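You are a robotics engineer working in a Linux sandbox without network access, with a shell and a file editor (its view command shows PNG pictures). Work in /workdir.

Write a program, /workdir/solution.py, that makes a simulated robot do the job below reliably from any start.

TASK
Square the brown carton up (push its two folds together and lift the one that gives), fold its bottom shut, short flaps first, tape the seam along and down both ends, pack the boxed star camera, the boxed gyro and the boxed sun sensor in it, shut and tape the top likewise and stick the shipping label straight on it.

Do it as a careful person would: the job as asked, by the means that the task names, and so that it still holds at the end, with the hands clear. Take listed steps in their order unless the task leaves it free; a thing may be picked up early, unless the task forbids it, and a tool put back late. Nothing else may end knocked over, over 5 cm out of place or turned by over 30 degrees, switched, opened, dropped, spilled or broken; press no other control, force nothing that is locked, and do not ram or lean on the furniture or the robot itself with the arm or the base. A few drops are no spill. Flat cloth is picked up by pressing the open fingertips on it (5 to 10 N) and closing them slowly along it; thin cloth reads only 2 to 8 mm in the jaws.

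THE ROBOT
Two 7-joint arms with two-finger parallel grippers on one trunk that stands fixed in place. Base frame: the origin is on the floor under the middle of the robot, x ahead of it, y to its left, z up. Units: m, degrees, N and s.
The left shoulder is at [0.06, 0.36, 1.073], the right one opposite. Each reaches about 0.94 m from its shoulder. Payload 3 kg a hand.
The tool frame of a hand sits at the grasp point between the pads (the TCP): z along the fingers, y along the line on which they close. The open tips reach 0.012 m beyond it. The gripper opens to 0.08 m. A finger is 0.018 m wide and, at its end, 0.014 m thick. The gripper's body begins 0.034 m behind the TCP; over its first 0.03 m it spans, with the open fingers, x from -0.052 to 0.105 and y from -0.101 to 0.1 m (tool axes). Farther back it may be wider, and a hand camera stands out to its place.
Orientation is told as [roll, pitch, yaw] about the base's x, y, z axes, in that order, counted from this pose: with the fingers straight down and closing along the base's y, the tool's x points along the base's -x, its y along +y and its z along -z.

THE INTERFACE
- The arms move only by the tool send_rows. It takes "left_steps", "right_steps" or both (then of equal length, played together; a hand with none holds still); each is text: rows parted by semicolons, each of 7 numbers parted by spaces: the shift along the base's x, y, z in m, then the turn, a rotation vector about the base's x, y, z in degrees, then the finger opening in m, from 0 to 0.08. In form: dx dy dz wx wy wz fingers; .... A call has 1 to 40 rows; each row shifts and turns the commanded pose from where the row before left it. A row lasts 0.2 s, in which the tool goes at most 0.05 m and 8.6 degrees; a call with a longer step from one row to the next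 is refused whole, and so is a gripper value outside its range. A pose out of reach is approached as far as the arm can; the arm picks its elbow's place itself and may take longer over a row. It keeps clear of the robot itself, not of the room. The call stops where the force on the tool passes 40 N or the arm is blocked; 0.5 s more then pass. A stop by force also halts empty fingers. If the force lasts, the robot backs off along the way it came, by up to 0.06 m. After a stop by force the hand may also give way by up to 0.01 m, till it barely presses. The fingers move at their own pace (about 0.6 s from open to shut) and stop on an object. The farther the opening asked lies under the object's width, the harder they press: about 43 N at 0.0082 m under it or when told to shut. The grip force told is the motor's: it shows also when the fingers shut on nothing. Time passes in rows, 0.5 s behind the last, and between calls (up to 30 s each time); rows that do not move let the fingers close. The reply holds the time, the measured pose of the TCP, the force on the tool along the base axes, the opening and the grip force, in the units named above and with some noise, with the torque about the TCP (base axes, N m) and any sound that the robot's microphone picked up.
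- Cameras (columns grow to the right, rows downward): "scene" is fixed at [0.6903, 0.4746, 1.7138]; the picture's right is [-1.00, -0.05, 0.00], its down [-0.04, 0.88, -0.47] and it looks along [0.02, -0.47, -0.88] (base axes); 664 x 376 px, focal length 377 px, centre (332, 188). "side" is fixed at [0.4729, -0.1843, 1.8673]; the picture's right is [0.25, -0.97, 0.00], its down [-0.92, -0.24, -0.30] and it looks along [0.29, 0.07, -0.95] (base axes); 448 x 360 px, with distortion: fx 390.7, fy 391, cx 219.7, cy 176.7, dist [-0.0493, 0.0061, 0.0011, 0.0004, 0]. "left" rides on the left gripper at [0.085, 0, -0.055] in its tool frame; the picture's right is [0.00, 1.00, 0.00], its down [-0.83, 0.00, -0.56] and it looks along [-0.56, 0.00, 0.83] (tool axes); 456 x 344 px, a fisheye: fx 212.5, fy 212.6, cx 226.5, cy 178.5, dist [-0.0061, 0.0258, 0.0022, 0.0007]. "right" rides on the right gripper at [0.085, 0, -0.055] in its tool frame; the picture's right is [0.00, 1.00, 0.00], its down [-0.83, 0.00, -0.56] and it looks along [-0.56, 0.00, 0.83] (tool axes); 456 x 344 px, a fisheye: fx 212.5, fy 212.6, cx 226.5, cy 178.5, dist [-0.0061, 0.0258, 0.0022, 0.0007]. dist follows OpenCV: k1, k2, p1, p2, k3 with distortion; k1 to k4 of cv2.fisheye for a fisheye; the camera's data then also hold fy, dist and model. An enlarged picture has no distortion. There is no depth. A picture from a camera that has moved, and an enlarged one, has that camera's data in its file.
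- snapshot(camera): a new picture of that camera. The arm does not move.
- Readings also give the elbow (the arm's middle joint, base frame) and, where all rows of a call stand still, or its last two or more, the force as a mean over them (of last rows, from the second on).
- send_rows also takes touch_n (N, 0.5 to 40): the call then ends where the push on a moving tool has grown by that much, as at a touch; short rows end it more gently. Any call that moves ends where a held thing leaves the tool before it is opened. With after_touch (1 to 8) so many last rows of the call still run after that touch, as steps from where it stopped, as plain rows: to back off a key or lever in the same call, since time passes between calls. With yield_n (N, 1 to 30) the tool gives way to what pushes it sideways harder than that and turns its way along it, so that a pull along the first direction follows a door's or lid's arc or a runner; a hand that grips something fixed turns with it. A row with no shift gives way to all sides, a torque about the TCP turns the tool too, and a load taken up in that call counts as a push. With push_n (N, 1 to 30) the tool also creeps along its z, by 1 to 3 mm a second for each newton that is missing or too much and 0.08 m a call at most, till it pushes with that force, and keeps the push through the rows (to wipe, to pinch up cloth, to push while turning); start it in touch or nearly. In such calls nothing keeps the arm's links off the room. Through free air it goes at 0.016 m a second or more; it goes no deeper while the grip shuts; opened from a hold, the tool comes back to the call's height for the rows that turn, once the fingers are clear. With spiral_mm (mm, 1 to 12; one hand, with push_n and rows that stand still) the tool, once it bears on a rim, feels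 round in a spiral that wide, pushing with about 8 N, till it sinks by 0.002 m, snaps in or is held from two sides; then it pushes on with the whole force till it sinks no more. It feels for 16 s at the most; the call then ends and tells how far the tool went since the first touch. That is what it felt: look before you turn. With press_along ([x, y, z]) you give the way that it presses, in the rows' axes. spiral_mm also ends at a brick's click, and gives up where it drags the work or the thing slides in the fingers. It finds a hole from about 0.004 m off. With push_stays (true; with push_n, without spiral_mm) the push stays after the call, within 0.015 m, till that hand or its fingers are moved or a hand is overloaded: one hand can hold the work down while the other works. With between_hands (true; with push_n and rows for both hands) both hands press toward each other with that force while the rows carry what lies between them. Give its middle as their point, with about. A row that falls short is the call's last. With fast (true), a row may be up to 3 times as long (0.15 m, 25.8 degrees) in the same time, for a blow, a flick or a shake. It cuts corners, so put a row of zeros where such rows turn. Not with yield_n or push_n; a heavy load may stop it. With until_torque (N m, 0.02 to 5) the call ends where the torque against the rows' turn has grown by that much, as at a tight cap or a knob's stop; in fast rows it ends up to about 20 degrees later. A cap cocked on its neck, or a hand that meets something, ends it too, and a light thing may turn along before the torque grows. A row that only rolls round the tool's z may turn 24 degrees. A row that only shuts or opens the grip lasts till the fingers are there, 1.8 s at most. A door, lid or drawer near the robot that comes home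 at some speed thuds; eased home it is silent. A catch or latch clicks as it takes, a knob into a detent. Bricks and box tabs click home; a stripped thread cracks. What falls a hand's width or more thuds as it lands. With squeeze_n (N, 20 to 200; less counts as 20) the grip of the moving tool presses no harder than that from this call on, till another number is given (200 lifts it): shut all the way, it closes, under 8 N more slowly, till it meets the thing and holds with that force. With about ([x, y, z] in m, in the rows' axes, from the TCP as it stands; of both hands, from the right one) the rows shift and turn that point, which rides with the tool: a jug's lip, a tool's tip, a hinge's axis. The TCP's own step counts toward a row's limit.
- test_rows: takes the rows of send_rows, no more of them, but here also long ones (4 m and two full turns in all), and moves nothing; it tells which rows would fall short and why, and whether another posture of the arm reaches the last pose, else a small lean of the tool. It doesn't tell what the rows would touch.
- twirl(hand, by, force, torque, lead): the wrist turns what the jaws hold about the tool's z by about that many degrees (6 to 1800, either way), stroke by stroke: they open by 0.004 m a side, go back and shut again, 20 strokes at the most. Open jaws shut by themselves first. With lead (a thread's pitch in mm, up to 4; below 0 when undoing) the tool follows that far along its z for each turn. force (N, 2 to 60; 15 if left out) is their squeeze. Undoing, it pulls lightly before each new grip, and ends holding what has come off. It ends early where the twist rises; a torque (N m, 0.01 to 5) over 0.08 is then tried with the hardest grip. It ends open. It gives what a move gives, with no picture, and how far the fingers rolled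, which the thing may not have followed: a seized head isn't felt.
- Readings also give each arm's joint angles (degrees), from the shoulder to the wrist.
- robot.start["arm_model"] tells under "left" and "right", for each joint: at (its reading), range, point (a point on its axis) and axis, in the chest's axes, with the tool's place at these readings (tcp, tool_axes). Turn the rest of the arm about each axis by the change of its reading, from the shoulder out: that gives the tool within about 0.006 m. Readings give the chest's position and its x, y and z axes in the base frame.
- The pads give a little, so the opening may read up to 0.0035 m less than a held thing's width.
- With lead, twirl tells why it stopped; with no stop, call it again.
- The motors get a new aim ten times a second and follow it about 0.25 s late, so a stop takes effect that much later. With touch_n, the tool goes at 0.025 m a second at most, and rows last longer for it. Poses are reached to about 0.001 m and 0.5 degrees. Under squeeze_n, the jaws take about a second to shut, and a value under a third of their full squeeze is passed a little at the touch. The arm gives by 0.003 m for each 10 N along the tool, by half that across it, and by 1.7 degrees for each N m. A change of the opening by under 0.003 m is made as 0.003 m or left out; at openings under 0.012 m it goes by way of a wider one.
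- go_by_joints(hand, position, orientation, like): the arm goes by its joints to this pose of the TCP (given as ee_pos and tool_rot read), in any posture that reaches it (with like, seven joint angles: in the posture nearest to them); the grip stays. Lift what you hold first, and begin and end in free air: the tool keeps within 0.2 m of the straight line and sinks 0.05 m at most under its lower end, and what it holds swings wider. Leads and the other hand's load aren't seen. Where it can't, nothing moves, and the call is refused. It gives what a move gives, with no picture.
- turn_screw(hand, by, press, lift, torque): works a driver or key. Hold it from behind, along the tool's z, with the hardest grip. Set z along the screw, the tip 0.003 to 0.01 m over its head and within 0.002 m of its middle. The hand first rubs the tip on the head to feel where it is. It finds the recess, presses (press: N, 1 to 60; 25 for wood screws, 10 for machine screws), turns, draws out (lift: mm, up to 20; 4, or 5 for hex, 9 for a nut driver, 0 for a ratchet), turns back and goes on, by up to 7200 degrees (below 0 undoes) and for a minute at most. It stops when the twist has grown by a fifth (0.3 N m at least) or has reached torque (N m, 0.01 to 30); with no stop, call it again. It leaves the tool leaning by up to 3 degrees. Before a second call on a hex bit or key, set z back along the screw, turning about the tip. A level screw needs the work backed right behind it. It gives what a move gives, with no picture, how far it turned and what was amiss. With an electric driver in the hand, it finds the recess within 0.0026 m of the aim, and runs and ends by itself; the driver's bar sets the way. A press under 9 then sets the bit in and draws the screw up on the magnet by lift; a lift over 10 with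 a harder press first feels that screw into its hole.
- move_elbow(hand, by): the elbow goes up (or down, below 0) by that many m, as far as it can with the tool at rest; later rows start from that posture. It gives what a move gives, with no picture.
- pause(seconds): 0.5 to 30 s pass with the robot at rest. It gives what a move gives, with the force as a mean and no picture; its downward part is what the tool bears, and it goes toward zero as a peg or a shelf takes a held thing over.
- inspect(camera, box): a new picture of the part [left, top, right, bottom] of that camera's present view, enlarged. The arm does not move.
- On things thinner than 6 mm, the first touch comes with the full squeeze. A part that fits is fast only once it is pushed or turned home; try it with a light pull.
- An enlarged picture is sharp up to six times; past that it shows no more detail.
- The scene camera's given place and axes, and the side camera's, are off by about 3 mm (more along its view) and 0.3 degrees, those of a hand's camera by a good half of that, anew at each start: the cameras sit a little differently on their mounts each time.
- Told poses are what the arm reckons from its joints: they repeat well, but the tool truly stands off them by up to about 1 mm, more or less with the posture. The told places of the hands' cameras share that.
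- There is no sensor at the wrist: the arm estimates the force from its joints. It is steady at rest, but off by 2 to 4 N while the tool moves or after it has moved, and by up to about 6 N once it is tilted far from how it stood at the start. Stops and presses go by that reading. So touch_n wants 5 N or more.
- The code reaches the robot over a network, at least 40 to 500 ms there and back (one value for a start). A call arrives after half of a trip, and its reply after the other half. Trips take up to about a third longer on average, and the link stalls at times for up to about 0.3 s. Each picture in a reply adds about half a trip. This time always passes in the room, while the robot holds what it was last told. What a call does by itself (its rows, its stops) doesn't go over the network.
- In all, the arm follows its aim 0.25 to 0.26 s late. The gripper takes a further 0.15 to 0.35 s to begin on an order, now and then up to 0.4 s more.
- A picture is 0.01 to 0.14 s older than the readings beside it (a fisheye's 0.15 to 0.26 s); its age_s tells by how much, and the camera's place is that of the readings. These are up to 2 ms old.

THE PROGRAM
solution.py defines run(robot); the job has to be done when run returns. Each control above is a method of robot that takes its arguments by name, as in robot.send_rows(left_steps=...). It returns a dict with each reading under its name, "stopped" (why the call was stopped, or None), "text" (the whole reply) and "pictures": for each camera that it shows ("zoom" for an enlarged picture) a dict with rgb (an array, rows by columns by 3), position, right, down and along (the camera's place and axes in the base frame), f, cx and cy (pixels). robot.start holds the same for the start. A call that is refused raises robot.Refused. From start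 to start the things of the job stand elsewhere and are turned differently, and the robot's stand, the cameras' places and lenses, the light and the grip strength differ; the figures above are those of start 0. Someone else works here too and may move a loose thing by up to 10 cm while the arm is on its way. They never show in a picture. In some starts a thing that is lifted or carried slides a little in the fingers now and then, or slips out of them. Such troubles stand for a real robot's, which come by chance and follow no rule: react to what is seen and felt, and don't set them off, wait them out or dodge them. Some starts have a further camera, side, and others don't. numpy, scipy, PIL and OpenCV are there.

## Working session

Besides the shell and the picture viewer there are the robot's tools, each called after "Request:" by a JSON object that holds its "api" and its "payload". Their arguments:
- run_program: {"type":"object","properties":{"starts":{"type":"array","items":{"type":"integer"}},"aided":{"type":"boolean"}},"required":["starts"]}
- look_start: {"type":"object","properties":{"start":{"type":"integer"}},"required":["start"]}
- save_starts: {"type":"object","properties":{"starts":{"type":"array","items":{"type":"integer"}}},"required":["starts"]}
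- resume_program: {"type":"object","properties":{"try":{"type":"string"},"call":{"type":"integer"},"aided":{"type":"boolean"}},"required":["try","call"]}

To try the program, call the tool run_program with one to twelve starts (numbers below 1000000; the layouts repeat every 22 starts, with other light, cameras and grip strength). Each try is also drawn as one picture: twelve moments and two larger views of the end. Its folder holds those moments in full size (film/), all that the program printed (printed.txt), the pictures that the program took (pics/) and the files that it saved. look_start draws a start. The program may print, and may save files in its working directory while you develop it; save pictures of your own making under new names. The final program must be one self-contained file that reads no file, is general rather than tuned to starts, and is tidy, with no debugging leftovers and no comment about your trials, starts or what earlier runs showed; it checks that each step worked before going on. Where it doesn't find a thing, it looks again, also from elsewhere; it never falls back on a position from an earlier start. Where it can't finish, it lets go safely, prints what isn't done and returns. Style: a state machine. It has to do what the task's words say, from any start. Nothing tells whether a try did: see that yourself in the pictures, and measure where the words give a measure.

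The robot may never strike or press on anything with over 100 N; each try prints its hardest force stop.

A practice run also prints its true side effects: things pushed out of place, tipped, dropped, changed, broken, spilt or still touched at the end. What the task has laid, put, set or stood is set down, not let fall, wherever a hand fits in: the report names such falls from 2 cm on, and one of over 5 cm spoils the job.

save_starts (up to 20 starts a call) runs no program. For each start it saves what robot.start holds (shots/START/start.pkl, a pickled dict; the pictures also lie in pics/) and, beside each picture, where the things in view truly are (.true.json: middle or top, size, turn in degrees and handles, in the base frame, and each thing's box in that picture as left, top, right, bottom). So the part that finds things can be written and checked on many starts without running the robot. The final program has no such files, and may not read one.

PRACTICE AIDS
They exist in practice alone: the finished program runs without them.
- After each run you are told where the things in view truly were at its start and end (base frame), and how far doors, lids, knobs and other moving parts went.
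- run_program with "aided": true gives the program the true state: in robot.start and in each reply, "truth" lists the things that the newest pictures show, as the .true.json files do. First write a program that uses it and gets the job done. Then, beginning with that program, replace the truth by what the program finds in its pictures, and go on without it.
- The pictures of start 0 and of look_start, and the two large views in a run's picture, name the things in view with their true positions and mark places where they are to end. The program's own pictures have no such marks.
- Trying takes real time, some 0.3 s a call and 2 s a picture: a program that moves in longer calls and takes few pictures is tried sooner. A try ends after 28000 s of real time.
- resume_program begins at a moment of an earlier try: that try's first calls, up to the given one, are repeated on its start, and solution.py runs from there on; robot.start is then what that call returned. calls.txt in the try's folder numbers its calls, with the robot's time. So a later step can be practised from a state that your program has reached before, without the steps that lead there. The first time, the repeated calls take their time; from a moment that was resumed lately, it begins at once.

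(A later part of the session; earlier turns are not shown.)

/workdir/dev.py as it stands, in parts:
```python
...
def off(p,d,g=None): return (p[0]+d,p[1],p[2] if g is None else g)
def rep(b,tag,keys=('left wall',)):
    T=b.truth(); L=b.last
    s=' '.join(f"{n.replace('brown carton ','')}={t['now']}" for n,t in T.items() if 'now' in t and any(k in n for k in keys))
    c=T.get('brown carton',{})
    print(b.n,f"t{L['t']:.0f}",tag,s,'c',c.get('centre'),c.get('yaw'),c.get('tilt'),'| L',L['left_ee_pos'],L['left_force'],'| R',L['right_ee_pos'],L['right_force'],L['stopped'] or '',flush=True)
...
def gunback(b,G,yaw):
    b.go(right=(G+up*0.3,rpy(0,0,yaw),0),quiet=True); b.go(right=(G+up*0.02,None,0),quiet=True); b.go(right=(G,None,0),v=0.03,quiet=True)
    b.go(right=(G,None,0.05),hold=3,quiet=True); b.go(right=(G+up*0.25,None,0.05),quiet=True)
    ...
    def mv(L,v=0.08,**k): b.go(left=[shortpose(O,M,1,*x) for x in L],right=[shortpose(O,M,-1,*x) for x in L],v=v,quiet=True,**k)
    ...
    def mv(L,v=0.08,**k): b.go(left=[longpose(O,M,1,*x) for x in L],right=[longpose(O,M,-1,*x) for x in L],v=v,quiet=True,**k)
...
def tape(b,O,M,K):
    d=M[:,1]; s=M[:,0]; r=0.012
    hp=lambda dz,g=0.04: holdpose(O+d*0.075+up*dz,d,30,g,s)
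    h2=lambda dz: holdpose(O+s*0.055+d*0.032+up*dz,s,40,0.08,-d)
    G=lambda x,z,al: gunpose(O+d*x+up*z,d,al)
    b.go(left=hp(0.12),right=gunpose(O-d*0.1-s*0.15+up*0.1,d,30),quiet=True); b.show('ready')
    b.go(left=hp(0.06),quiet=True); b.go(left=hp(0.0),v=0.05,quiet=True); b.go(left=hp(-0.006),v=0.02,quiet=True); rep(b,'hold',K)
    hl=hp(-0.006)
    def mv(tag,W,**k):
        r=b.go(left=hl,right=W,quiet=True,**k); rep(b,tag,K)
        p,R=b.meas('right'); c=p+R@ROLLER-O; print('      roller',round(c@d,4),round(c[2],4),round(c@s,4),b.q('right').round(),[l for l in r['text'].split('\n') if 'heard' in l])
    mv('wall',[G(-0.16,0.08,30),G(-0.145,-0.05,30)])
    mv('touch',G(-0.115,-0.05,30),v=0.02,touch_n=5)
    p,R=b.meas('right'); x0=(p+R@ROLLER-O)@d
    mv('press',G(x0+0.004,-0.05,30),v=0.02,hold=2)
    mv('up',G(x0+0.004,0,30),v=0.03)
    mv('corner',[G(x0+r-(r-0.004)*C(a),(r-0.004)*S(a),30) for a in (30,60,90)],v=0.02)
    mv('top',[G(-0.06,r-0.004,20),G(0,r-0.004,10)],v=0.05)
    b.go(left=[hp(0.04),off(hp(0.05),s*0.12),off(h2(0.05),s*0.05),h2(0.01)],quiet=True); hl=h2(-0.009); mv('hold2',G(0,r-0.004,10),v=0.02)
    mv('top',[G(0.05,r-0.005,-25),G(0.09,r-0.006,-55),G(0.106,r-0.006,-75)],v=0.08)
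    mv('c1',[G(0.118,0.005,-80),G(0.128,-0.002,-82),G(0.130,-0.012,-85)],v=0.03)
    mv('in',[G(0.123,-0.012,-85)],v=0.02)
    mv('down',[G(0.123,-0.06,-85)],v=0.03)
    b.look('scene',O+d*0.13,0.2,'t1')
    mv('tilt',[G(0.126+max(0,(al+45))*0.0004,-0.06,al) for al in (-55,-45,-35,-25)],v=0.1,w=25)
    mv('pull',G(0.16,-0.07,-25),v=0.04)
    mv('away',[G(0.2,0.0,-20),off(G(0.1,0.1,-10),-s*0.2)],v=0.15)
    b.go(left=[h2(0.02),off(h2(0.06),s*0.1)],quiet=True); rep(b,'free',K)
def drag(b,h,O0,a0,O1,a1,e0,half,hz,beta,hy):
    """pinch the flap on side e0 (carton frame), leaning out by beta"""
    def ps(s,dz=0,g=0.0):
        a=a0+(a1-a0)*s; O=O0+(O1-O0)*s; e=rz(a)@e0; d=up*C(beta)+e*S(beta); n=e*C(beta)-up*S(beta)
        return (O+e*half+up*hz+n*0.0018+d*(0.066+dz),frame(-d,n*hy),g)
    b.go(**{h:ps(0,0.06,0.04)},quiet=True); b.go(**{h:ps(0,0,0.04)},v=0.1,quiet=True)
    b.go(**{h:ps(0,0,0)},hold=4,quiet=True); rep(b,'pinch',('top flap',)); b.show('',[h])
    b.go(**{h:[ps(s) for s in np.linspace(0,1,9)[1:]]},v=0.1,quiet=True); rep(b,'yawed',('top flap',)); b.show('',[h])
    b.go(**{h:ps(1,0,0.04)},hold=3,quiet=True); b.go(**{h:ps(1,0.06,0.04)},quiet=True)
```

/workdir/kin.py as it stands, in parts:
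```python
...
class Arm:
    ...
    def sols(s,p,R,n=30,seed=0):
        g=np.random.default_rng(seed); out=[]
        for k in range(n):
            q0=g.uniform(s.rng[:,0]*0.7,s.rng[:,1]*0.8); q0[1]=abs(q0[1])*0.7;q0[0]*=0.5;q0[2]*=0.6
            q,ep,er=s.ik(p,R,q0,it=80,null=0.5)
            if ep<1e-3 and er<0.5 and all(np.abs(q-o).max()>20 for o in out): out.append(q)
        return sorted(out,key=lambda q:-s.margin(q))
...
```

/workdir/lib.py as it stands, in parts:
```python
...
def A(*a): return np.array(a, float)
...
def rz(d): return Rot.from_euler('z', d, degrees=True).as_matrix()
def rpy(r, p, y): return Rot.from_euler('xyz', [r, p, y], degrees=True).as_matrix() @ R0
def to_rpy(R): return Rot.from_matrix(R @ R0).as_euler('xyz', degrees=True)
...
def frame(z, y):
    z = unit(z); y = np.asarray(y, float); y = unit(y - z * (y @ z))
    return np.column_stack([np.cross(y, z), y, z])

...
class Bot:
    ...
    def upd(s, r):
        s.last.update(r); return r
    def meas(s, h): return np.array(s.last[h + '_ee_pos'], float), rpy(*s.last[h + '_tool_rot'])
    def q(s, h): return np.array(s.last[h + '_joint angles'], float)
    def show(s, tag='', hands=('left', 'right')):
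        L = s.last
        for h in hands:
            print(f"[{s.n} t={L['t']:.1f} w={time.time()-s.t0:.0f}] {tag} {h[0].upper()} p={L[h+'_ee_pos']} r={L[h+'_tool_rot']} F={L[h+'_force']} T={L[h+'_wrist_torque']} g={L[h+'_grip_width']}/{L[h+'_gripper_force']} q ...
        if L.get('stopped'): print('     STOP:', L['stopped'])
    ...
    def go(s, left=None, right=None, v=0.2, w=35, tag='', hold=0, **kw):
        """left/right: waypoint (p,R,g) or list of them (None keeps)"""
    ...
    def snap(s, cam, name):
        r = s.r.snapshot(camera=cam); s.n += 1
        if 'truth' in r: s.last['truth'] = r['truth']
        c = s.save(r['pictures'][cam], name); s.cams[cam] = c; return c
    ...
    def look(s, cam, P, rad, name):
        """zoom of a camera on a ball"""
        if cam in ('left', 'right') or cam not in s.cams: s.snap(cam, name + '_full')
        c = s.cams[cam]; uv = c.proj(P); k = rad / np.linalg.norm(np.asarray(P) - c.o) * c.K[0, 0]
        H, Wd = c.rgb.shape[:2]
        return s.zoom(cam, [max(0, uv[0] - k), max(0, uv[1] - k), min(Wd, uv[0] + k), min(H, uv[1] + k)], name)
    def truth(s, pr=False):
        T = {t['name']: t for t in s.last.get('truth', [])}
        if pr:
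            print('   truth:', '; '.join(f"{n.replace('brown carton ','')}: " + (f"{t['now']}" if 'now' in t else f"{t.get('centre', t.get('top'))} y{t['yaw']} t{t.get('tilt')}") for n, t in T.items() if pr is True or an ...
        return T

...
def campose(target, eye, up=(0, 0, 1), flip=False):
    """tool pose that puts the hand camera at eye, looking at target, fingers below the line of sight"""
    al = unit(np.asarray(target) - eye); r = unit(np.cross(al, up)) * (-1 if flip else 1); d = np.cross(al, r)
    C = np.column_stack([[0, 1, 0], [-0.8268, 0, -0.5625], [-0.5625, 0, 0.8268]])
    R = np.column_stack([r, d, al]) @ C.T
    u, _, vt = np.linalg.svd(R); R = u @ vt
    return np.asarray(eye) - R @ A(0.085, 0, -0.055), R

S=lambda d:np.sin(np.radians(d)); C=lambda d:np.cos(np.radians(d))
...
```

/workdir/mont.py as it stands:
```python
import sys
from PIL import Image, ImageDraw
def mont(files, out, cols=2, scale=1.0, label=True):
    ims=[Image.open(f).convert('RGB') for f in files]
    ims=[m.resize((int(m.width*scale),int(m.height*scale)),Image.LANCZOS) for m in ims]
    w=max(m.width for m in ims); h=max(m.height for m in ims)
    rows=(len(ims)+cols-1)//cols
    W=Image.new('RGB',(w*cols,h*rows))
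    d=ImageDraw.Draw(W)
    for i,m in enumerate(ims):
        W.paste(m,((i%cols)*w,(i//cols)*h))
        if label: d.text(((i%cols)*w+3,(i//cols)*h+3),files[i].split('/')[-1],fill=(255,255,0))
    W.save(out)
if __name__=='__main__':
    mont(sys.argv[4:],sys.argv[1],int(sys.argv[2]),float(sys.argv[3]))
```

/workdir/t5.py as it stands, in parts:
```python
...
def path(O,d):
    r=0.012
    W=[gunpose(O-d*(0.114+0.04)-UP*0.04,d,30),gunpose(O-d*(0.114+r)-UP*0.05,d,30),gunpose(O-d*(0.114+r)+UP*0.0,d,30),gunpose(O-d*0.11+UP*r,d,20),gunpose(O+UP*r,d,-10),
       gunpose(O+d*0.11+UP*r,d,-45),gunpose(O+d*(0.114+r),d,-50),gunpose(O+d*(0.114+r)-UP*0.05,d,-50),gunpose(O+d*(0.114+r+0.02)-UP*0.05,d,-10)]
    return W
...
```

View /workdir/v/a.png

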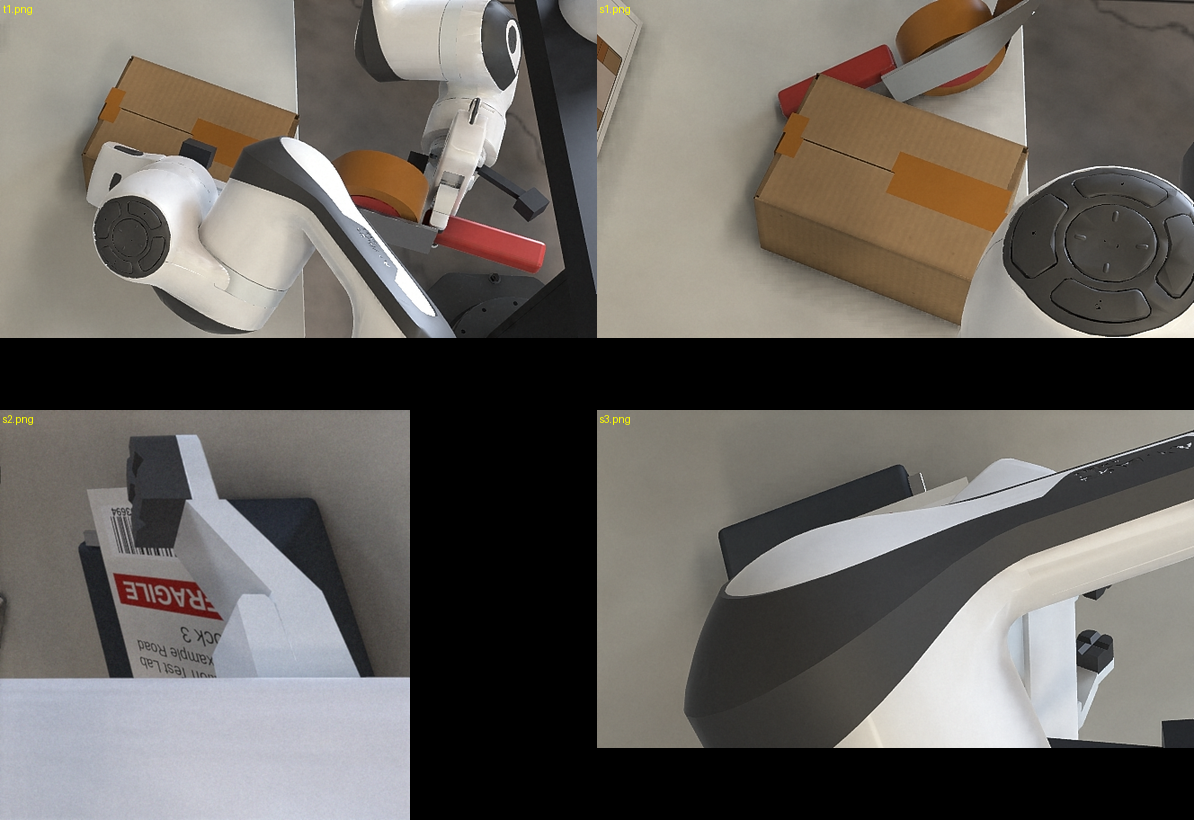

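```bash
cd /workdir; cat >> dev.py <<'E'
def joints(b,h,p,R,like):
    b.upd(b.r.go_by_joints(hand=h,position=[float(x) for x in p],orientation=[float(x) for x in to_rpy(R)],like=[float(x) for x in like])); b.n+=1; b.cmd[h]=(np.array(p,float),R)
    with open('/workdir/cmdlog.pkl', 'ab') as f: pickle.dump((b.last['t'], np.r_[b.meas('left')[0], b.meas('right')[0]], b.cmd, b.g), f)
def pinchpose(tip,a,p,g,sg=1):
    z=a*C(p)-up*S(p); R=frame(z,(up*C(p)+a*S(p))*sg)
    return (tip-z*0.012,R,g)
E
cat > t9.py <<'E'
from dev import *; from kin import *
L=A(0.844,0.329,0.815); a=rz(24)[:,0]
for sg in (1,-1):
  for tip,aa,p in ((L-a*0.037,a,35),(A(0.6,-0.03,0.86),rz(-20)[:,0],35),(A(0.6,-0.03,0.86),rz(-20)[:,0],60),(A(0.6,-0.03,0.86),rz(-20)[:,0],90)):
    P,R,_=pinchpose(tip,aa,p,0,sg); print(sg,p,R[:,0].round(2),[np.round(q).astype(int).tolist() for q in ARM['left'].sols(P,R,12)[:3]])
E
python t9.py
```

```text
1 35 [-0.41  0.91  0.  ] [[1, 46, 4, 94, -116, 27, 43], [53, 76, -49, 87, 101, -5, -120], [51, 71, -58, 103, -24, -15, -1]]
1 35 [ 0.34  0.94 -0.  ] [[-8, 40, 45, 118, -139, 36, 37], [-70, -81, 110, 114, 141, 23, -152]]
1 60 [0.34 0.94 0.  ] [[-13, 44, 51, 113, -90, 32, -11], [13, 32, 20, 114, -72, 15, -15], [73, 36, -31, 118, 46, 4, -104]]
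1 90 [0.34 0.94 0.  ] [[32, 34, 5, 100, -4, 46, -72], [10, 38, 29, 99, -24, 49, -60], [-10, 53, 56, 97, -50, 59, -46]]
-1 35 [ 0.41 -0.91  0.  ] [[19, 48, -18, 92, -110, 17, -130], [40, 65, -29, 89, 76, -19, 67]]
-1 35 [-0.34 -0.94  0.  ] [[7, 33, 30, 116, -139, 30, -133], [107, 75, -67, 112, 143, 19, 20]]
-1 60 [-0.34 -0.94  0.  ] [[88, 46, -48, 114, 73, 15, 59], [-10, 41, 46, 113, -88, 29, -191]]
-1 90 [-0.34 -0.94  0.  ] [[84, 56, -60, 97, 54, 62, 76]]
```

```bash
cd /workdir; cat > solution.py <<'E'
import sys; sys.path.insert(0,'/workdir')
from dev import *
@quiet_run
def run(robot):
    b = Bot(robot)
    joints(b,'right',A(0.5,-0.4,1.15),rpy(0,0,0),[0,20,20,115,0,70,10])
    L=A(0.844,0.329,0.815); a=rz(24)[:,0]; T=L-a*0.038
    p,R,_=pinchpose(T-a*0.05+up*0.05,a,40,0.03)
    joints(b,'left',p,R,[1,46,4,94,-116,27,43]); b.show()
    b.go(left=pinchpose(T-a*0.04,a,40,0.03),v=0.1); b.look('left',T,0.07,'s1')
    b.go(left=pinchpose(T,a,40,0.03),v=0.03); b.look('left',T,0.05,'s2')
    b.go(left=pinchpose(T,a,40,0.0),hold=4); b.look('left',T,0.05,'s3'); b.truth(('label',))
    b.go(left=pinchpose(T-a*0.04+up*0.01,a,30,0.0),v=0.03); b.look('left',T,0.1,'s4'); b.truth(('label',))
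    b.go(left=pinchpose(T-a*0.12+up*0.04,a,20,0.0),v=0.04); b.snap('left','s5'); b.look('scene',T-a*0.05,0.12,'s6'); b.truth(('label',))
E
```

```text
(no output)
```

Request:
{"api": "resume_program", "payload": {"try": "035_start0", "call": 243, "aided": true}}

```text
start 0: the program ran to its end; ended at 589 s after 18 calls; force stops 2, the hardest at 42 N; side effects: pk label is still touched; picture: runs/036_start0/film.png
truly, at the start (base frame, m): brown carton middle [0.746, 0.009, 0.742], turned -93.0 degrees; boxed star camera middle [0.8, -0.554, 0.761], turned -23.0 degrees; brown carton inside top [0.701, 0.011, 0.818], turned -93.0 degrees; boxed gyro middle [0.612, 0.324, 0.76], turned -6.0 degrees; boxed sun sensor middle [0.602, 0.224, 0.756], turned -90.0 degrees; shipping label middle [0.844, 0.329, 0.815], turned -66.0 degrees; brown carton back bottom flap middle [0.65, -0.137, 0.751], turned to 0.0 degrees (shut 90.0, open 0.0); brown carton back wall middle [0.739, -0.141, 0.751], turned to 178.0 degrees (shut 90.0, open 0.0); brown carton front bottom flap middle [0.657, 0.013, 0.742], turned to 0.0 degrees (shut 90.0, open 0.0); brown carton left bottom flap middle [0.663, 0.048, 0.748], turned to 0.0 degrees (shut 90.0, open 0.0); label feeder middle [0.868, 0.339, 0.777], turned -66.0 degrees; red tape gun middle [0.76, -0.35, 0.769], turned -7.0 degrees; brown carton left wall middle [0.747, 0.044, 0.748], turned to 2.0 degrees (shut 90.0, open 0.0); brown carton back top flap middle [0.828, -0.145, 0.751], turned to 0.0 degrees (shut 90.0, open 0.0)
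truly, at the end (base frame, m): brown carton middle [0.638, -0.123, 0.792], turned 160.0 degrees; boxed star camera middle [0.669, -0.037, 0.804], turned 70.0 degrees; shipping label middle [0.732, 0.279, 0.828], turned -66.0 degrees; label feeder middle [0.868, 0.339, 0.777], turned -66.0 degrees; brown carton back wall middle [0.688, 0.022, 0.792], turned to 91.6 degrees (shut 90.0, open 0.0); brown carton back top flap middle [0.675, -0.014, 0.843], turned to 90.3 degrees (shut 90.0, open 0.0); brown carton right top flap middle [0.594, -0.024, 0.839], turned to 90.3 degrees (shut 90.0, open 0.0); brown carton right wall middle [0.558, -0.012, 0.792], turned to 88.4 degrees (shut 90.0, open 0.0); brown carton left top flap middle [0.732, -0.077, 0.839], turned to 90.1 degrees (shut 90.0, open 0.0); brown carton front top flap middle [0.652, -0.087, 0.843], turned to 90.3 degrees (shut 90.0, open 0.0); brown carton left bottom flap middle [0.732, -0.077, 0.745], turned to 89.7 degrees (shut 90.0, open 0.0); red tape gun middle [0.641, -0.228, 0.789], turned -162.0 degrees
truly, parts that move: brown carton back bottom flap turns from 90 (shut) to 0 (open) degrees: 0 at the start, 0 to 0 on the way, 0 at the end; brown carton back wall turns from 90 (shut) to 0 (open) degrees: 178 at the start, 91.6 to 178 on the way, 91.6 at the end; brown carton front bottom flap turns from 90 (shut) to 0 (open) degrees: 0 at the start, 0 to 0 on the way, 0 at the end; brown carton left bottom flap turns from 90 (shut) to 0 (open) degrees: 0 at the start, 0 to 89.8 on the way, 89.7 at the end; brown carton left wall turns from 90 (shut) to 0 (open) degrees: 2 at the start, 2 to 88.4 on the way, 88.4 at the end; brown carton back top flap turns from 90 (shut) to 0 (open) degrees: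 0 at the start, 0 to 90.3 on the way, 90.3 at the end; brown carton front top flap turns from 90 (shut) to 0 (open) degrees: 52 at the start, 52 to 90.3 on the way, 90.3 at the end; brown carton right top flap turns from 90 (shut) to 0 (open) degrees: 90.3 at the start, 90.3 to 90.3 on the way, 90.3 at the end
```

```bash
cd /workdir; R=$(ls -d runs/* | tail -1); cut -c1-260 $R/log.txt | grep -v 'TEXT: ..hardest'; python mont.py v/a.png 3 0.9 $R/s[1-6].png; tail -2 $R/calls.txt
```

```text
cmd restored
[2 t=573.6 w=8]  L p=[0.7549, 0.2896, 0.8727] r=[50.0, 0.1, -65.9] F=[-1.0, 2.6, 3.2] T=[-0.15, 0.27, -0.39] g=0.03/0.1 q=[2, 34, 5, 106, -106, 25, 35]
[2 t=573.6 w=8]  R p=[0.4996, -0.4003, 1.1503] r=[0.2, 0.0, 0.3] F=[-1.0, -0.1, -0.7] T=[-0.2, -0.15, 0.02] g=0.05/0.0 q=[-8, -21, 3, 129, 1, 72, -6]
[3 t=575.0 w=10]  L p=[0.7648, 0.2938, 0.8229] r=[50.1, 0.1, -65.9] F=[-3.0, -0.7, 4.0] T=[-0.11, -0.02, -0.11] g=0.03/0.0 q=[2, 42, 4, 101, -111, 26, 40]
[6 t=578.1 w=15]  L p=[0.8008, 0.3098, 0.8226] r=[49.9, 0.1, -65.9] F=[-3.5, -2.8, 1.9] T=[0.1, -0.33, -0.11] g=0.03/0.0 q=[0, 46, 4, 94, -107, 24, 34]
[9 t=580.5 w=21]  L p=[0.8024, 0.309, 0.837] r=[51.5, -0.1, -65.8] F=[-2.4, 0.2, 5.6] T=[-0.01, -0.09, -0.29] g=0.0004/43.1 q=[1, 45, 4, 94, -108, 24, 35]
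     STOP: stopped in row 1 (left hand): the force on the tool passed its limit at 40 N (the readings are from after the stop); the commanded pose is now the measured one
   truth: shipping label: [0.849, 0.33, 0.827] y-66.0 t0; label feeder: [0.868, 0.339, 0.777] y-66.0 t0
[12 t=583.8 w=28]  L p=[0.7636, 0.2938, 0.8286] r=[59.3, 0.0, -66.1] F=[-0.5, -1.7, 2.2] T=[0.19, 0.04, 0.11] g=0.0004/43.3 q=[5, 41, 4, 104, -124, 34, 54]
   truth: shipping label: [0.811, 0.315, 0.819] y-66.0 t14; label feeder: [0.868, 0.339, 0.777] y-66.0 t0
[15 t=587.8 w=36]  L p=[0.6895, 0.2606, 0.8567] r=[69.4, -0.1, -66.2] F=[-1.2, 0.9, 3.4] T=[-0.13, 0.21, -0.22] g=0.0004/42.9 q=[11, 30, 5, 122, -129, 51, 65]
   truth: shipping label: [0.732, 0.279, 0.828] y-66.0 t35; label feeder: [0.868, 0.339, 0.777] y-66.0 t0
260 588.5 s snapshot
261 589.0 s inspect
```

View /workdir/v/a.png

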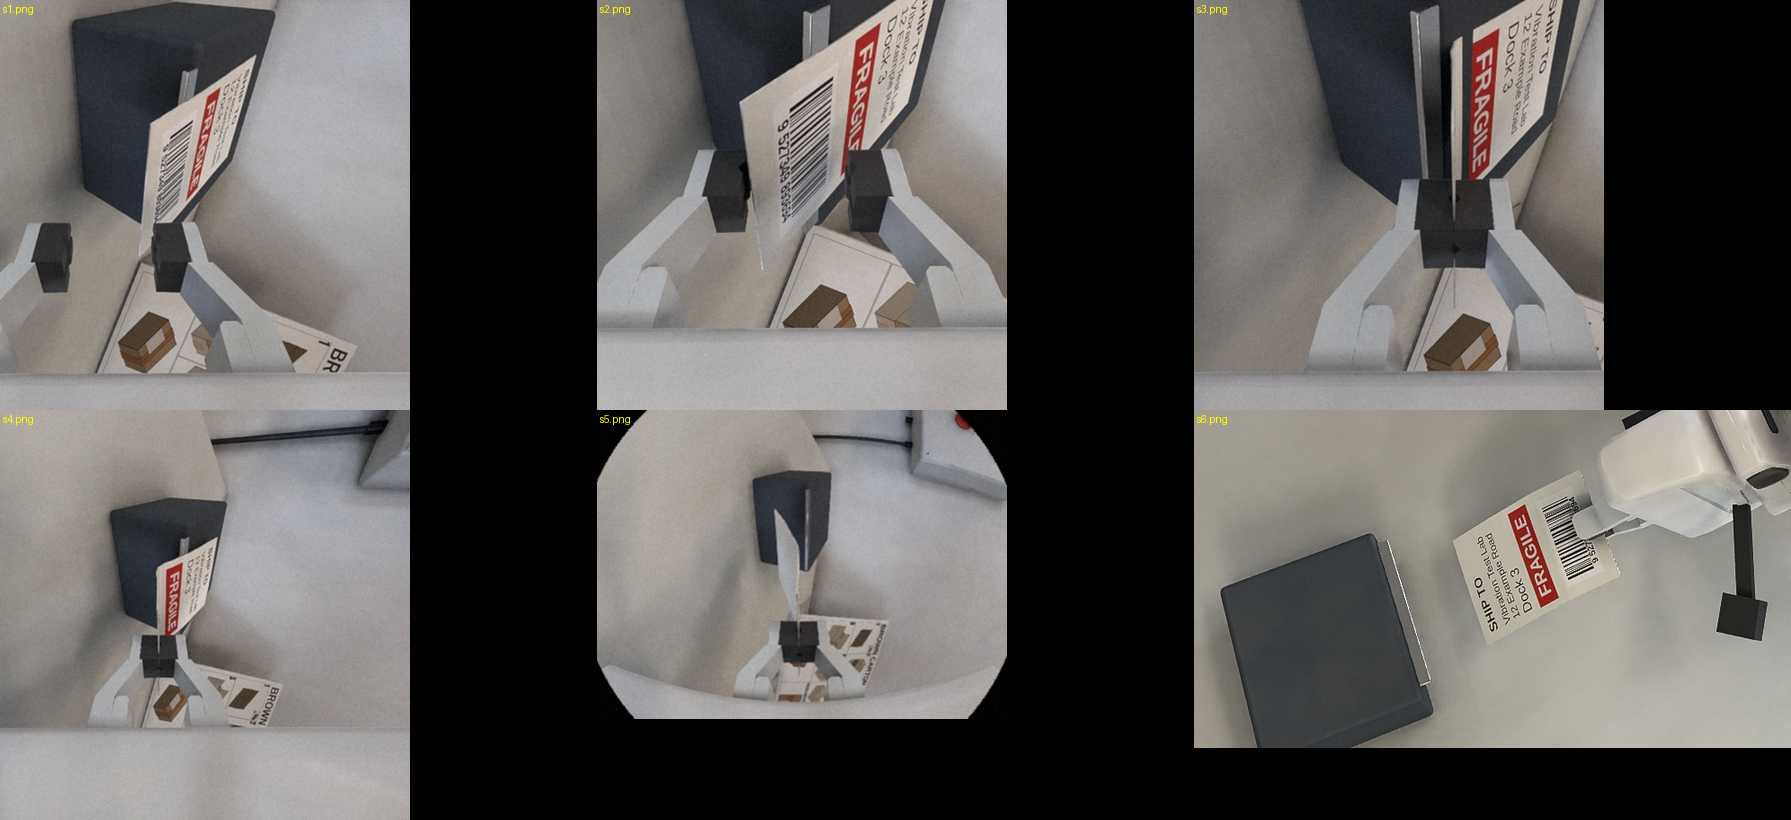

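```bash
cd /workdir; cat > solution.py <<'E'
import sys; sys.path.insert(0,'/workdir')
from dev import *
@quiet_run
def run(robot):
    b = Bot(robot); b.snap('scene','s0')
    def lab(tag): T=b.truth()['shipping label']; print(tag,T['centre'],T['yaw'],T['tilt'],T['foot_top_z'],b.last['left_force'],b.last['right_force'],b.last['stopped'],b.q('left').round())
    O=A(0.6635,-0.051,0.8455); a=rz(-20)[:,0]; s=rz(-20)[:,1]; F=O+a*0.055
    def pose(th,p,r=0.076,dz=0,g=0.0):
        H=F+(-a*C(th)+up*S(th))*r+up*dz
        return pinchpose(H+(-a*C(p)+up*S(p))*0.019,a,p,g)
    b.go(left=pinchpose(A(0.68,0.25,0.96),rz(24)[:,0],38,0),quiet=True)
    b.go(left=pose(48,38,dz=0.04),quiet=True); lab('above')
    joints(b,'right',*campose(O+up*0.02,O-s*0.2+up*0.12+a*0.03),[-30,50,50,100,-30,60,-60])
    b.go(left=pose(48,38,dz=0.01),v=0.05,quiet=True); lab('near'); b.look('right',O,0.09,'s1')
    for i,(th,p,r) in enumerate(((45,39,0.0755),(30,45,0.075),(15,52,0.075),(1,58,0.0757))):
        b.go(left=pose(th,p,r),v=0.03,w=15,quiet=True); lab(f'{th}'); b.look('right',O,0.09,f's{i+2}')
    b.go(left=pose(1,58,0.0757,g=0.012),hold=3,quiet=True); lab('open'); b.look('right',O,0.09,'s6')
    p,R,g=pose(1,58,0.0757,g=0.012); b.go(left=(p-R[:,2]*0.015,R,0.014),v=0.02,quiet=True); lab('back'); b.look('right',O,0.09,'s7')
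    b.go(left=(p-R[:,2]*0.04,R,0.014),v=0.03,quiet=True); lab('back'); b.look('right',O,0.09,'s8')
E
```

```text
(no output)
```

Request:
{"api": "resume_program", "payload": {"try": "036_start0", "call": 258, "aided": true}}

```text
start 0: the program ran to its end; ended at 617 s after 28 calls; force stops 1, the hardest at 40 N; side effects: pk label is still touched; pk gun is still touched; picture: runs/037_start0/film.png
truly, at the start (base frame, m): brown carton middle [0.746, 0.009, 0.742], turned -93.0 degrees; boxed star camera middle [0.8, -0.554, 0.761], turned -23.0 degrees; brown carton inside top [0.701, 0.011, 0.818], turned -93.0 degrees; boxed gyro middle [0.612, 0.324, 0.76], turned -6.0 degrees; boxed sun sensor middle [0.602, 0.224, 0.756], turned -90.0 degrees; shipping label middle [0.844, 0.329, 0.815], turned -66.0 degrees; brown carton back bottom flap middle [0.65, -0.137, 0.751], turned to 0.0 degrees (shut 90.0, open 0.0); brown carton back wall middle [0.739, -0.141, 0.751], turned to 178.0 degrees (shut 90.0, open 0.0); brown carton front bottom flap middle [0.657, 0.013, 0.742], turned to 0.0 degrees (shut 90.0, open 0.0); brown carton left bottom flap middle [0.663, 0.048, 0.748], turned to 0.0 degrees (shut 90.0, open 0.0); label feeder middle [0.868, 0.339, 0.777], turned -66.0 degrees; red tape gun middle [0.76, -0.35, 0.769], turned -7.0 degrees; brown carton left wall middle [0.747, 0.044, 0.748], turned to 2.0 degrees (shut 90.0, open 0.0); brown carton back top flap middle [0.828, -0.145, 0.751], turned to 0.0 degrees (shut 90.0, open 0.0)
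truly, at the end (base frame, m): brown carton middle [0.639, -0.123, 0.792], turned 160.0 degrees; shipping label middle [0.649, -0.045, 0.874], turned -109.0 degrees; brown carton right top flap middle [0.594, -0.024, 0.839], turned to 90.3 degrees (shut 90.0, open 0.0); red tape gun middle [0.701, -0.191, 0.813], turned 173.0 degrees; brown carton back top flap middle [0.675, -0.014, 0.843], turned to 90.2 degrees (shut 90.0, open 0.0); brown carton front top flap middle [0.652, -0.088, 0.843], turned to 90.2 degrees (shut 90.0, open 0.0); brown carton right wall middle [0.558, -0.012, 0.792], turned to 88.4 degrees (shut 90.0, open 0.0); brown carton left top flap middle [0.732, -0.077, 0.839], turned to 89.9 degrees (shut 90.0, open 0.0); brown carton back wall middle [0.688, 0.022, 0.792], turned to 91.6 degrees (shut 90.0, open 0.0); brown carton left wall middle [0.768, -0.089, 0.792], turned to 88.4 degrees (shut 90.0, open 0.0); leaflet middle [1.074, -0.097, 0.873], turned -97.0 degrees
truly, parts that move: brown carton back bottom flap turns from 90 (shut) to 0 (open) degrees: 0 at the start, 0 to 0 on the way, 0 at the end; brown carton back wall turns from 90 (shut) to 0 (open) degrees: 178 at the start, 91.6 to 178 on the way, 91.6 at the end; brown carton front bottom flap turns from 90 (shut) to 0 (open) degrees: 0 at the start, 0 to 0 on the way, 0 at the end; brown carton left bottom flap turns from 90 (shut) to 0 (open) degrees: 0 at the start, 0 to 0 on the way, 0 at the end; brown carton left wall turns from 90 (shut) to 0 (open) degrees: 2 at the start, 2 to 88.4 on the way, 88.4 at the end; brown carton back top flap turns from 90 (shut) to 0 (open) degrees: 0 at the start, 0 to 90.3 on the way, 90.2 at the end; brown carton front top flap turns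 from 90 (shut) to 0 (open) degrees: 90.3 at the start, 90.2 to 90.3 on the way, 90.2 at the end; brown carton right top flap turns from 90 (shut) to 0 (open) degrees: 90.3 at the start, 90.3 to 90.3 on the way, 90.3 at the end
```

```bash
cd /workdir; R=$(ls -d runs/* | tail -1); cut -c1-260 $R/log.txt | grep -v 'TEXT: ..hardest'; python mont.py v/a.png 4 0.9 $R/s[1-8].png; tail -2 $R/calls.txt
```

```text
cmd restored
above [0.679, -0.057, 0.918] -110.0 49 [0.876, 0.96] [-2.6, 0.7, 3.6] [-0.6, -0.2, 0.9] None [  17.   28.   16.  106. -111.   14.   23.]
near [0.68, -0.057, 0.888] -110.0 50 [0.846, 0.93] [-0.9, 0.3, 3.9] [-4.1, 1.7, -3.5] None [  16.   32.   17.  104. -119.   15.   29.]
45 [0.683, -0.058, 0.881] -110.0 41 [0.844, 0.917] [-0.7, 1.0, 4.6] [-3.7, 1.7, -3.9] None [  17.   33.   16.  104. -118.   15.   29.]
30 [0.678, -0.056, 0.874] -110.0 31 [0.844, 0.904] [-1.6, 0.5, 4.4] [-3.7, 1.5, -3.8] None [  17.   33.   15.  106. -105.   12.   17.]
15 [0.673, -0.054, 0.866] -110.0 20 [0.844, 0.888] [-0.1, 1.0, 3.2] [-2.7, 0.5, -6.2] None [ 16.  34.  16. 108. -86.  12.  -3.]
1 [0.673, -0.055, 0.861] -110.0 0 [0.844, 0.877] [0.2, 2.6, 13.4] [-2.2, 0.5, -6.6] None [ 12.  36.  21. 108. -72.  16. -18.]
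open [0.675, -0.055, 0.859] -110.0 15 [0.844, 0.874] [-0.7, 1.5, 3.5] [-2.5, 0.4, -6.4] None [ 12.  36.  21. 108. -72.  16. -18.]
back [0.666, -0.052, 0.863] -109.0 19 [0.845, 0.882] [-1.2, 0.4, 2.0] [-2.2, 0.5, -6.5] None [ 11.  34.  22. 110. -70.  16. -19.]
back [0.649, -0.045, 0.874] -110.0 31 [0.845, 0.903] [-0.6, 0.7, 0.2] [-2.2, 0.6, -6.7] None [ 10.  30.  24. 114. -68.  16. -20.]
285 616.4 s snapshot
286 616.8 s inspect
```

View /workdir/v/a.png

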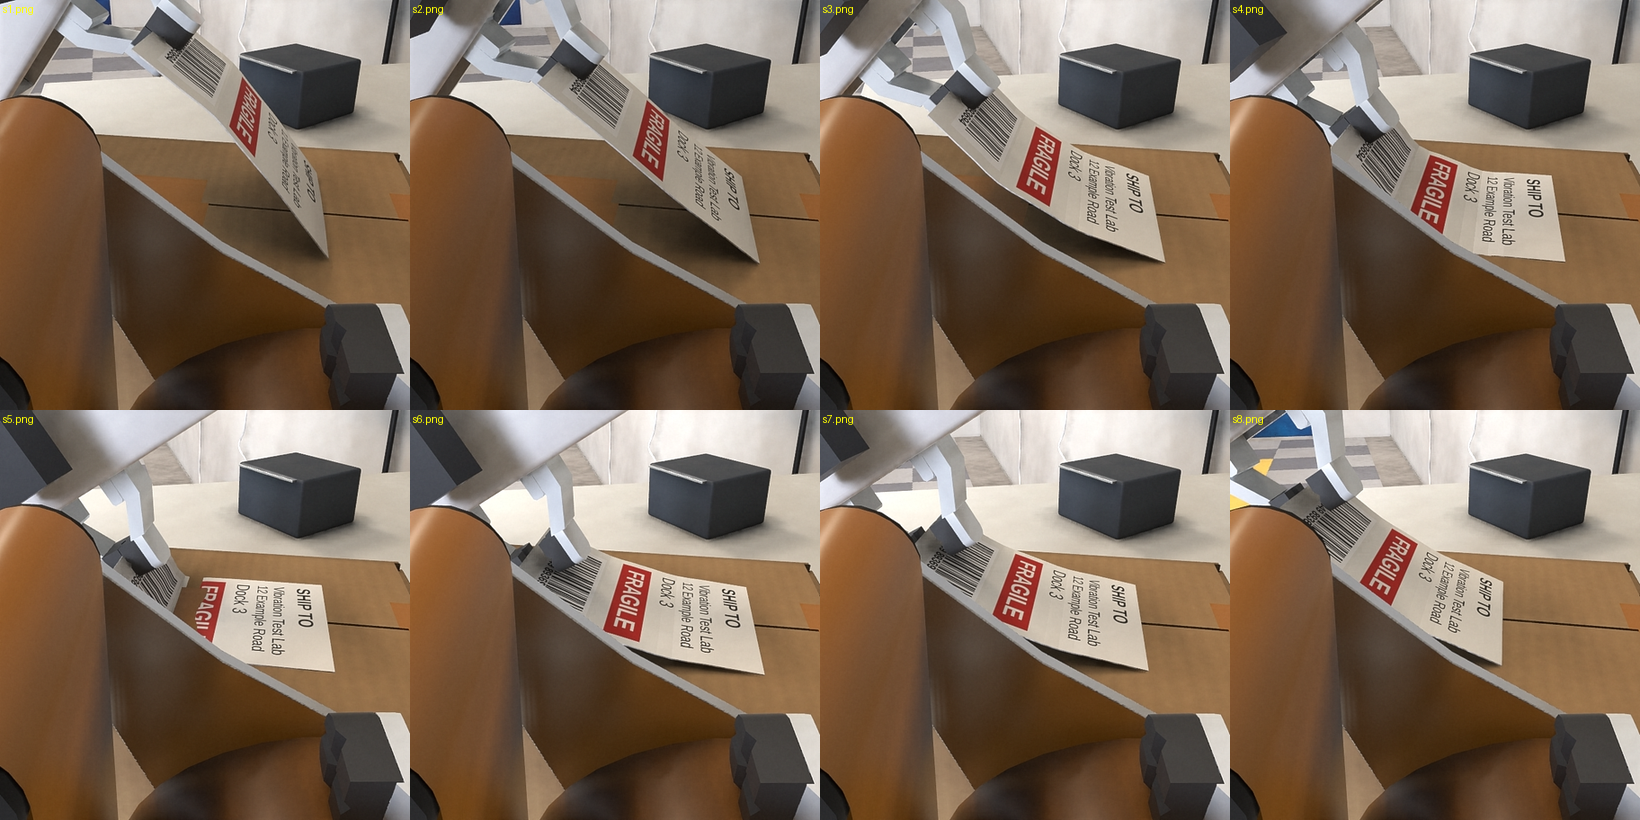

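```bash
cd /workdir; python - <<'E'
s=open('/workdir/dev.py').read()
i=s.index("    mv('press',G(x0+0.004"); j=s.index("def drag(")
s=s[:i]+"""    mv('press',G(x0+0.004,-0.05,30),v=0.02,hold=2)
    mv('up',G(x0+0.004,-0.004,30),v=0.03)
    mv('corner',[G(x0+0.006,0.006,30),G(x0+0.014,0.008,28),G(-0.1,0.003,25)],v=0.02)
    mv('top',[G(-0.06,0.003,15),G(0,0.003,5)],v=0.05)
    b.go(left=[hp(0.04),off(hp(0.05),s*0.12),off(h2(0.05),s*0.05),h2(0.01)],quiet=True); hl=h2(-0.009); mv('hold2',G(0,0.003,5),v=0.02)
    mv('top',[G(0.05,0.002,-25)],v=0.08); mv('top',[G(0.085,0.001,-55),G(0.104,0.0,-70)],v=0.08)
    mv('c1',[G(0.114,0.011,-74),G(0.128,0.008,-78),G(0.135,-0.003,-82),G(0.134,-0.014,-85)],v=0.03)
    mv('in',[G(0.119,-0.014,-85)],v=0.02)
    mv('down',[G(0.119,-0.06,-85)],v=0.03)
    for al in (-55,-45,-35):
        mv(f'tilt{al}',[G(0.120+max(0,(al+45))*0.0004,-0.06,al)],v=0.1,w=25)
    mv('pull',G(0.17,-0.05,-35),v=0.06)
    mv('away',[G(0.17,0.1,-35)],v=0.15)
    b.go(left=[h2(0.02),off(h2(0.06),s*0.1)],quiet=True); rep(b,'free',K)
"""+s[j:]
open('/workdir/dev.py','w').write(s)
E
cat > solution.py <<'E'
import sys; sys.path.insert(0,'/workdir')
from dev import *
@quiet_run
def run(robot):
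    b = Bot(robot); K=('k top flap','front top flap')
    b.snap('scene','s0')
    O=A(0.6635,-0.051,0.847)
    tape(b,O,rz(70),K)
    joints(b,'left',A(0.6,0.35,1.1),rpy(0,0,0),[-16,1,22,121,0,58,7])
    G=A(0.761,-0.351,0.769)+rz(-7)@A(-0.037,-0.0165,0)
    joints(b,'right',A(0.65,-0.36,1.1),rpy(0,0,-7),[0,20,0,110,0,60,10])
    gunback(b,G,-7); b.look('scene',O,0.16,'s1')
    L=A(0.844,0.329,0.815); a=rz(24)[:,0]; H=L-a*0.019
    p,R,_=pinchpose(H-a*0.07+up*0.05,a,40,0.03)
    joints(b,'left',p,R,[1,46,4,94,-116,27,43])
    b.go(left=pinchpose(H-a*0.06+up*0.006,a,40,0.04),v=0.1,quiet=True)
    b.go(left=pinchpose(H-a*0.016+up*0.006,a,40,0.04),v=0.04,quiet=True); b.look('left',H,0.05,'s2')
    T=H+(-a*C(40)+up*S(40))*0.022
    b.go(left=pinchpose(T,a,40,0.02),v=0.03); b.look('left',H,0.05,'s3')
    b.go(left=pinchpose(T,a,40,0.0),hold=4); b.look('left',H,0.05,'s4'); b.truth(('label',))
    b.go(left=[pinchpose(T-a*0.04+up*0.005,a,40,0.0),pinchpose(T-a*0.12+up*0.06,a,38,0.0)],v=0.05); b.truth(('label',))
E
```

```text
(no output)
```

Request:
{"api": "resume_program", "payload": {"try": "034_start0", "call": 215, "aided": true}}

```text
start 0: the program ran to its end; ended at 588 s after 44 calls; force stops 1, the hardest at 40 N; side effects: pk label is still touched; picture: runs/038_start0/film.png
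truly, at the start (base frame, m): brown carton middle [0.746, 0.009, 0.742], turned -93.0 degrees; boxed star camera middle [0.8, -0.554, 0.761], turned -23.0 degrees; brown carton inside top [0.701, 0.011, 0.818], turned -93.0 degrees; boxed gyro middle [0.612, 0.324, 0.76], turned -6.0 degrees; boxed sun sensor middle [0.602, 0.224, 0.756], turned -90.0 degrees; shipping label middle [0.844, 0.329, 0.815], turned -66.0 degrees; brown carton back bottom flap middle [0.65, -0.137, 0.751], turned to 0.0 degrees (shut 90.0, open 0.0); brown carton back wall middle [0.739, -0.141, 0.751], turned to 178.0 degrees (shut 90.0, open 0.0); brown carton front bottom flap middle [0.657, 0.013, 0.742], turned to 0.0 degrees (shut 90.0, open 0.0); brown carton left bottom flap middle [0.663, 0.048, 0.748], turned to 0.0 degrees (shut 90.0, open 0.0); label feeder middle [0.868, 0.339, 0.777], turned -66.0 degrees; red tape gun middle [0.76, -0.35, 0.769], turned -7.0 degrees; brown carton left wall middle [0.747, 0.044, 0.748], turned to 2.0 degrees (shut 90.0, open 0.0); brown carton back top flap middle [0.828, -0.145, 0.751], turned to 0.0 degrees (shut 90.0, open 0.0)
truly, at the end (base frame, m): brown carton middle [0.641, -0.124, 0.792], turned 160.0 degrees; boxed star camera middle [0.67, -0.037, 0.804], turned 70.0 degrees; shipping label middle [0.728, 0.276, 0.856], turned -66.0 degrees; label feeder middle [0.867, 0.339, 0.777], turned -66.0 degrees; red tape gun middle [0.761, -0.35, 0.769], turned -7.0 degrees; brown carton back wall middle [0.689, 0.022, 0.792], turned to 91.6 degrees (shut 90.0, open 0.0); brown carton back top flap middle [0.676, -0.014, 0.843], turned to 90.3 degrees (shut 90.0, open 0.0); brown carton right top flap middle [0.596, -0.025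, 0.839], turned to 90.4 degrees (shut 90.0, open 0.0); brown carton right wall middle [0.56, -0.013, 0.792], turned to 88.4 degrees (shut 90.0, open 0.0); brown carton front top flap middle [0.654, -0.088, 0.843], turned to 90.3 degrees (shut 90.0, open 0.0); brown carton left top flap middle [0.734, -0.077, 0.839], turned to 90.2 degrees (shut 90.0, open 0.0); brown carton left wall middle [0.77, -0.089, 0.792], turned to 88.4 degrees (shut 90.0, open 0.0); brown carton left bottom flap middle [0.734, -0.077, 0.745], turned to 89.7 degrees (shut 90.0, open 0.0)
truly, parts that move: brown carton back bottom flap turns from 90 (shut) to 0 (open) degrees: 0 at the start, 0 to 0 on the way, 0 at the end; brown carton back wall turns from 90 (shut) to 0 (open) degrees: 178 at the start, 91.6 to 178 on the way, 91.6 at the end; brown carton front bottom flap turns from 90 (shut) to 0 (open) degrees: 0 at the start, 0 to 0 on the way, 0 at the end; brown carton left bottom flap turns from 90 (shut) to 0 (open) degrees: 0 at the start, 0 to 89.8 on the way, 89.7 at the end; brown carton left wall turns from 90 (shut) to 0 (open) degrees: 2 at the start, 2 to 88.4 on the way, 88.4 at the end; brown carton back top flap turns from 90 (shut) to 0 (open) degrees: 0 at the start, 0 to 90.3 on the way, 90.3 at the end; brown carton front top flap turns from 90 (shut) to 0 (open) degrees: 52 at the start, 52 to 90.4 on the way, 90.3 at the end; brown carton right top flap turns from 90 (shut) to 0 (open) degrees: 90.3 at the start, 90.3 to 90.5 on the way, 90.4 at the end
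```

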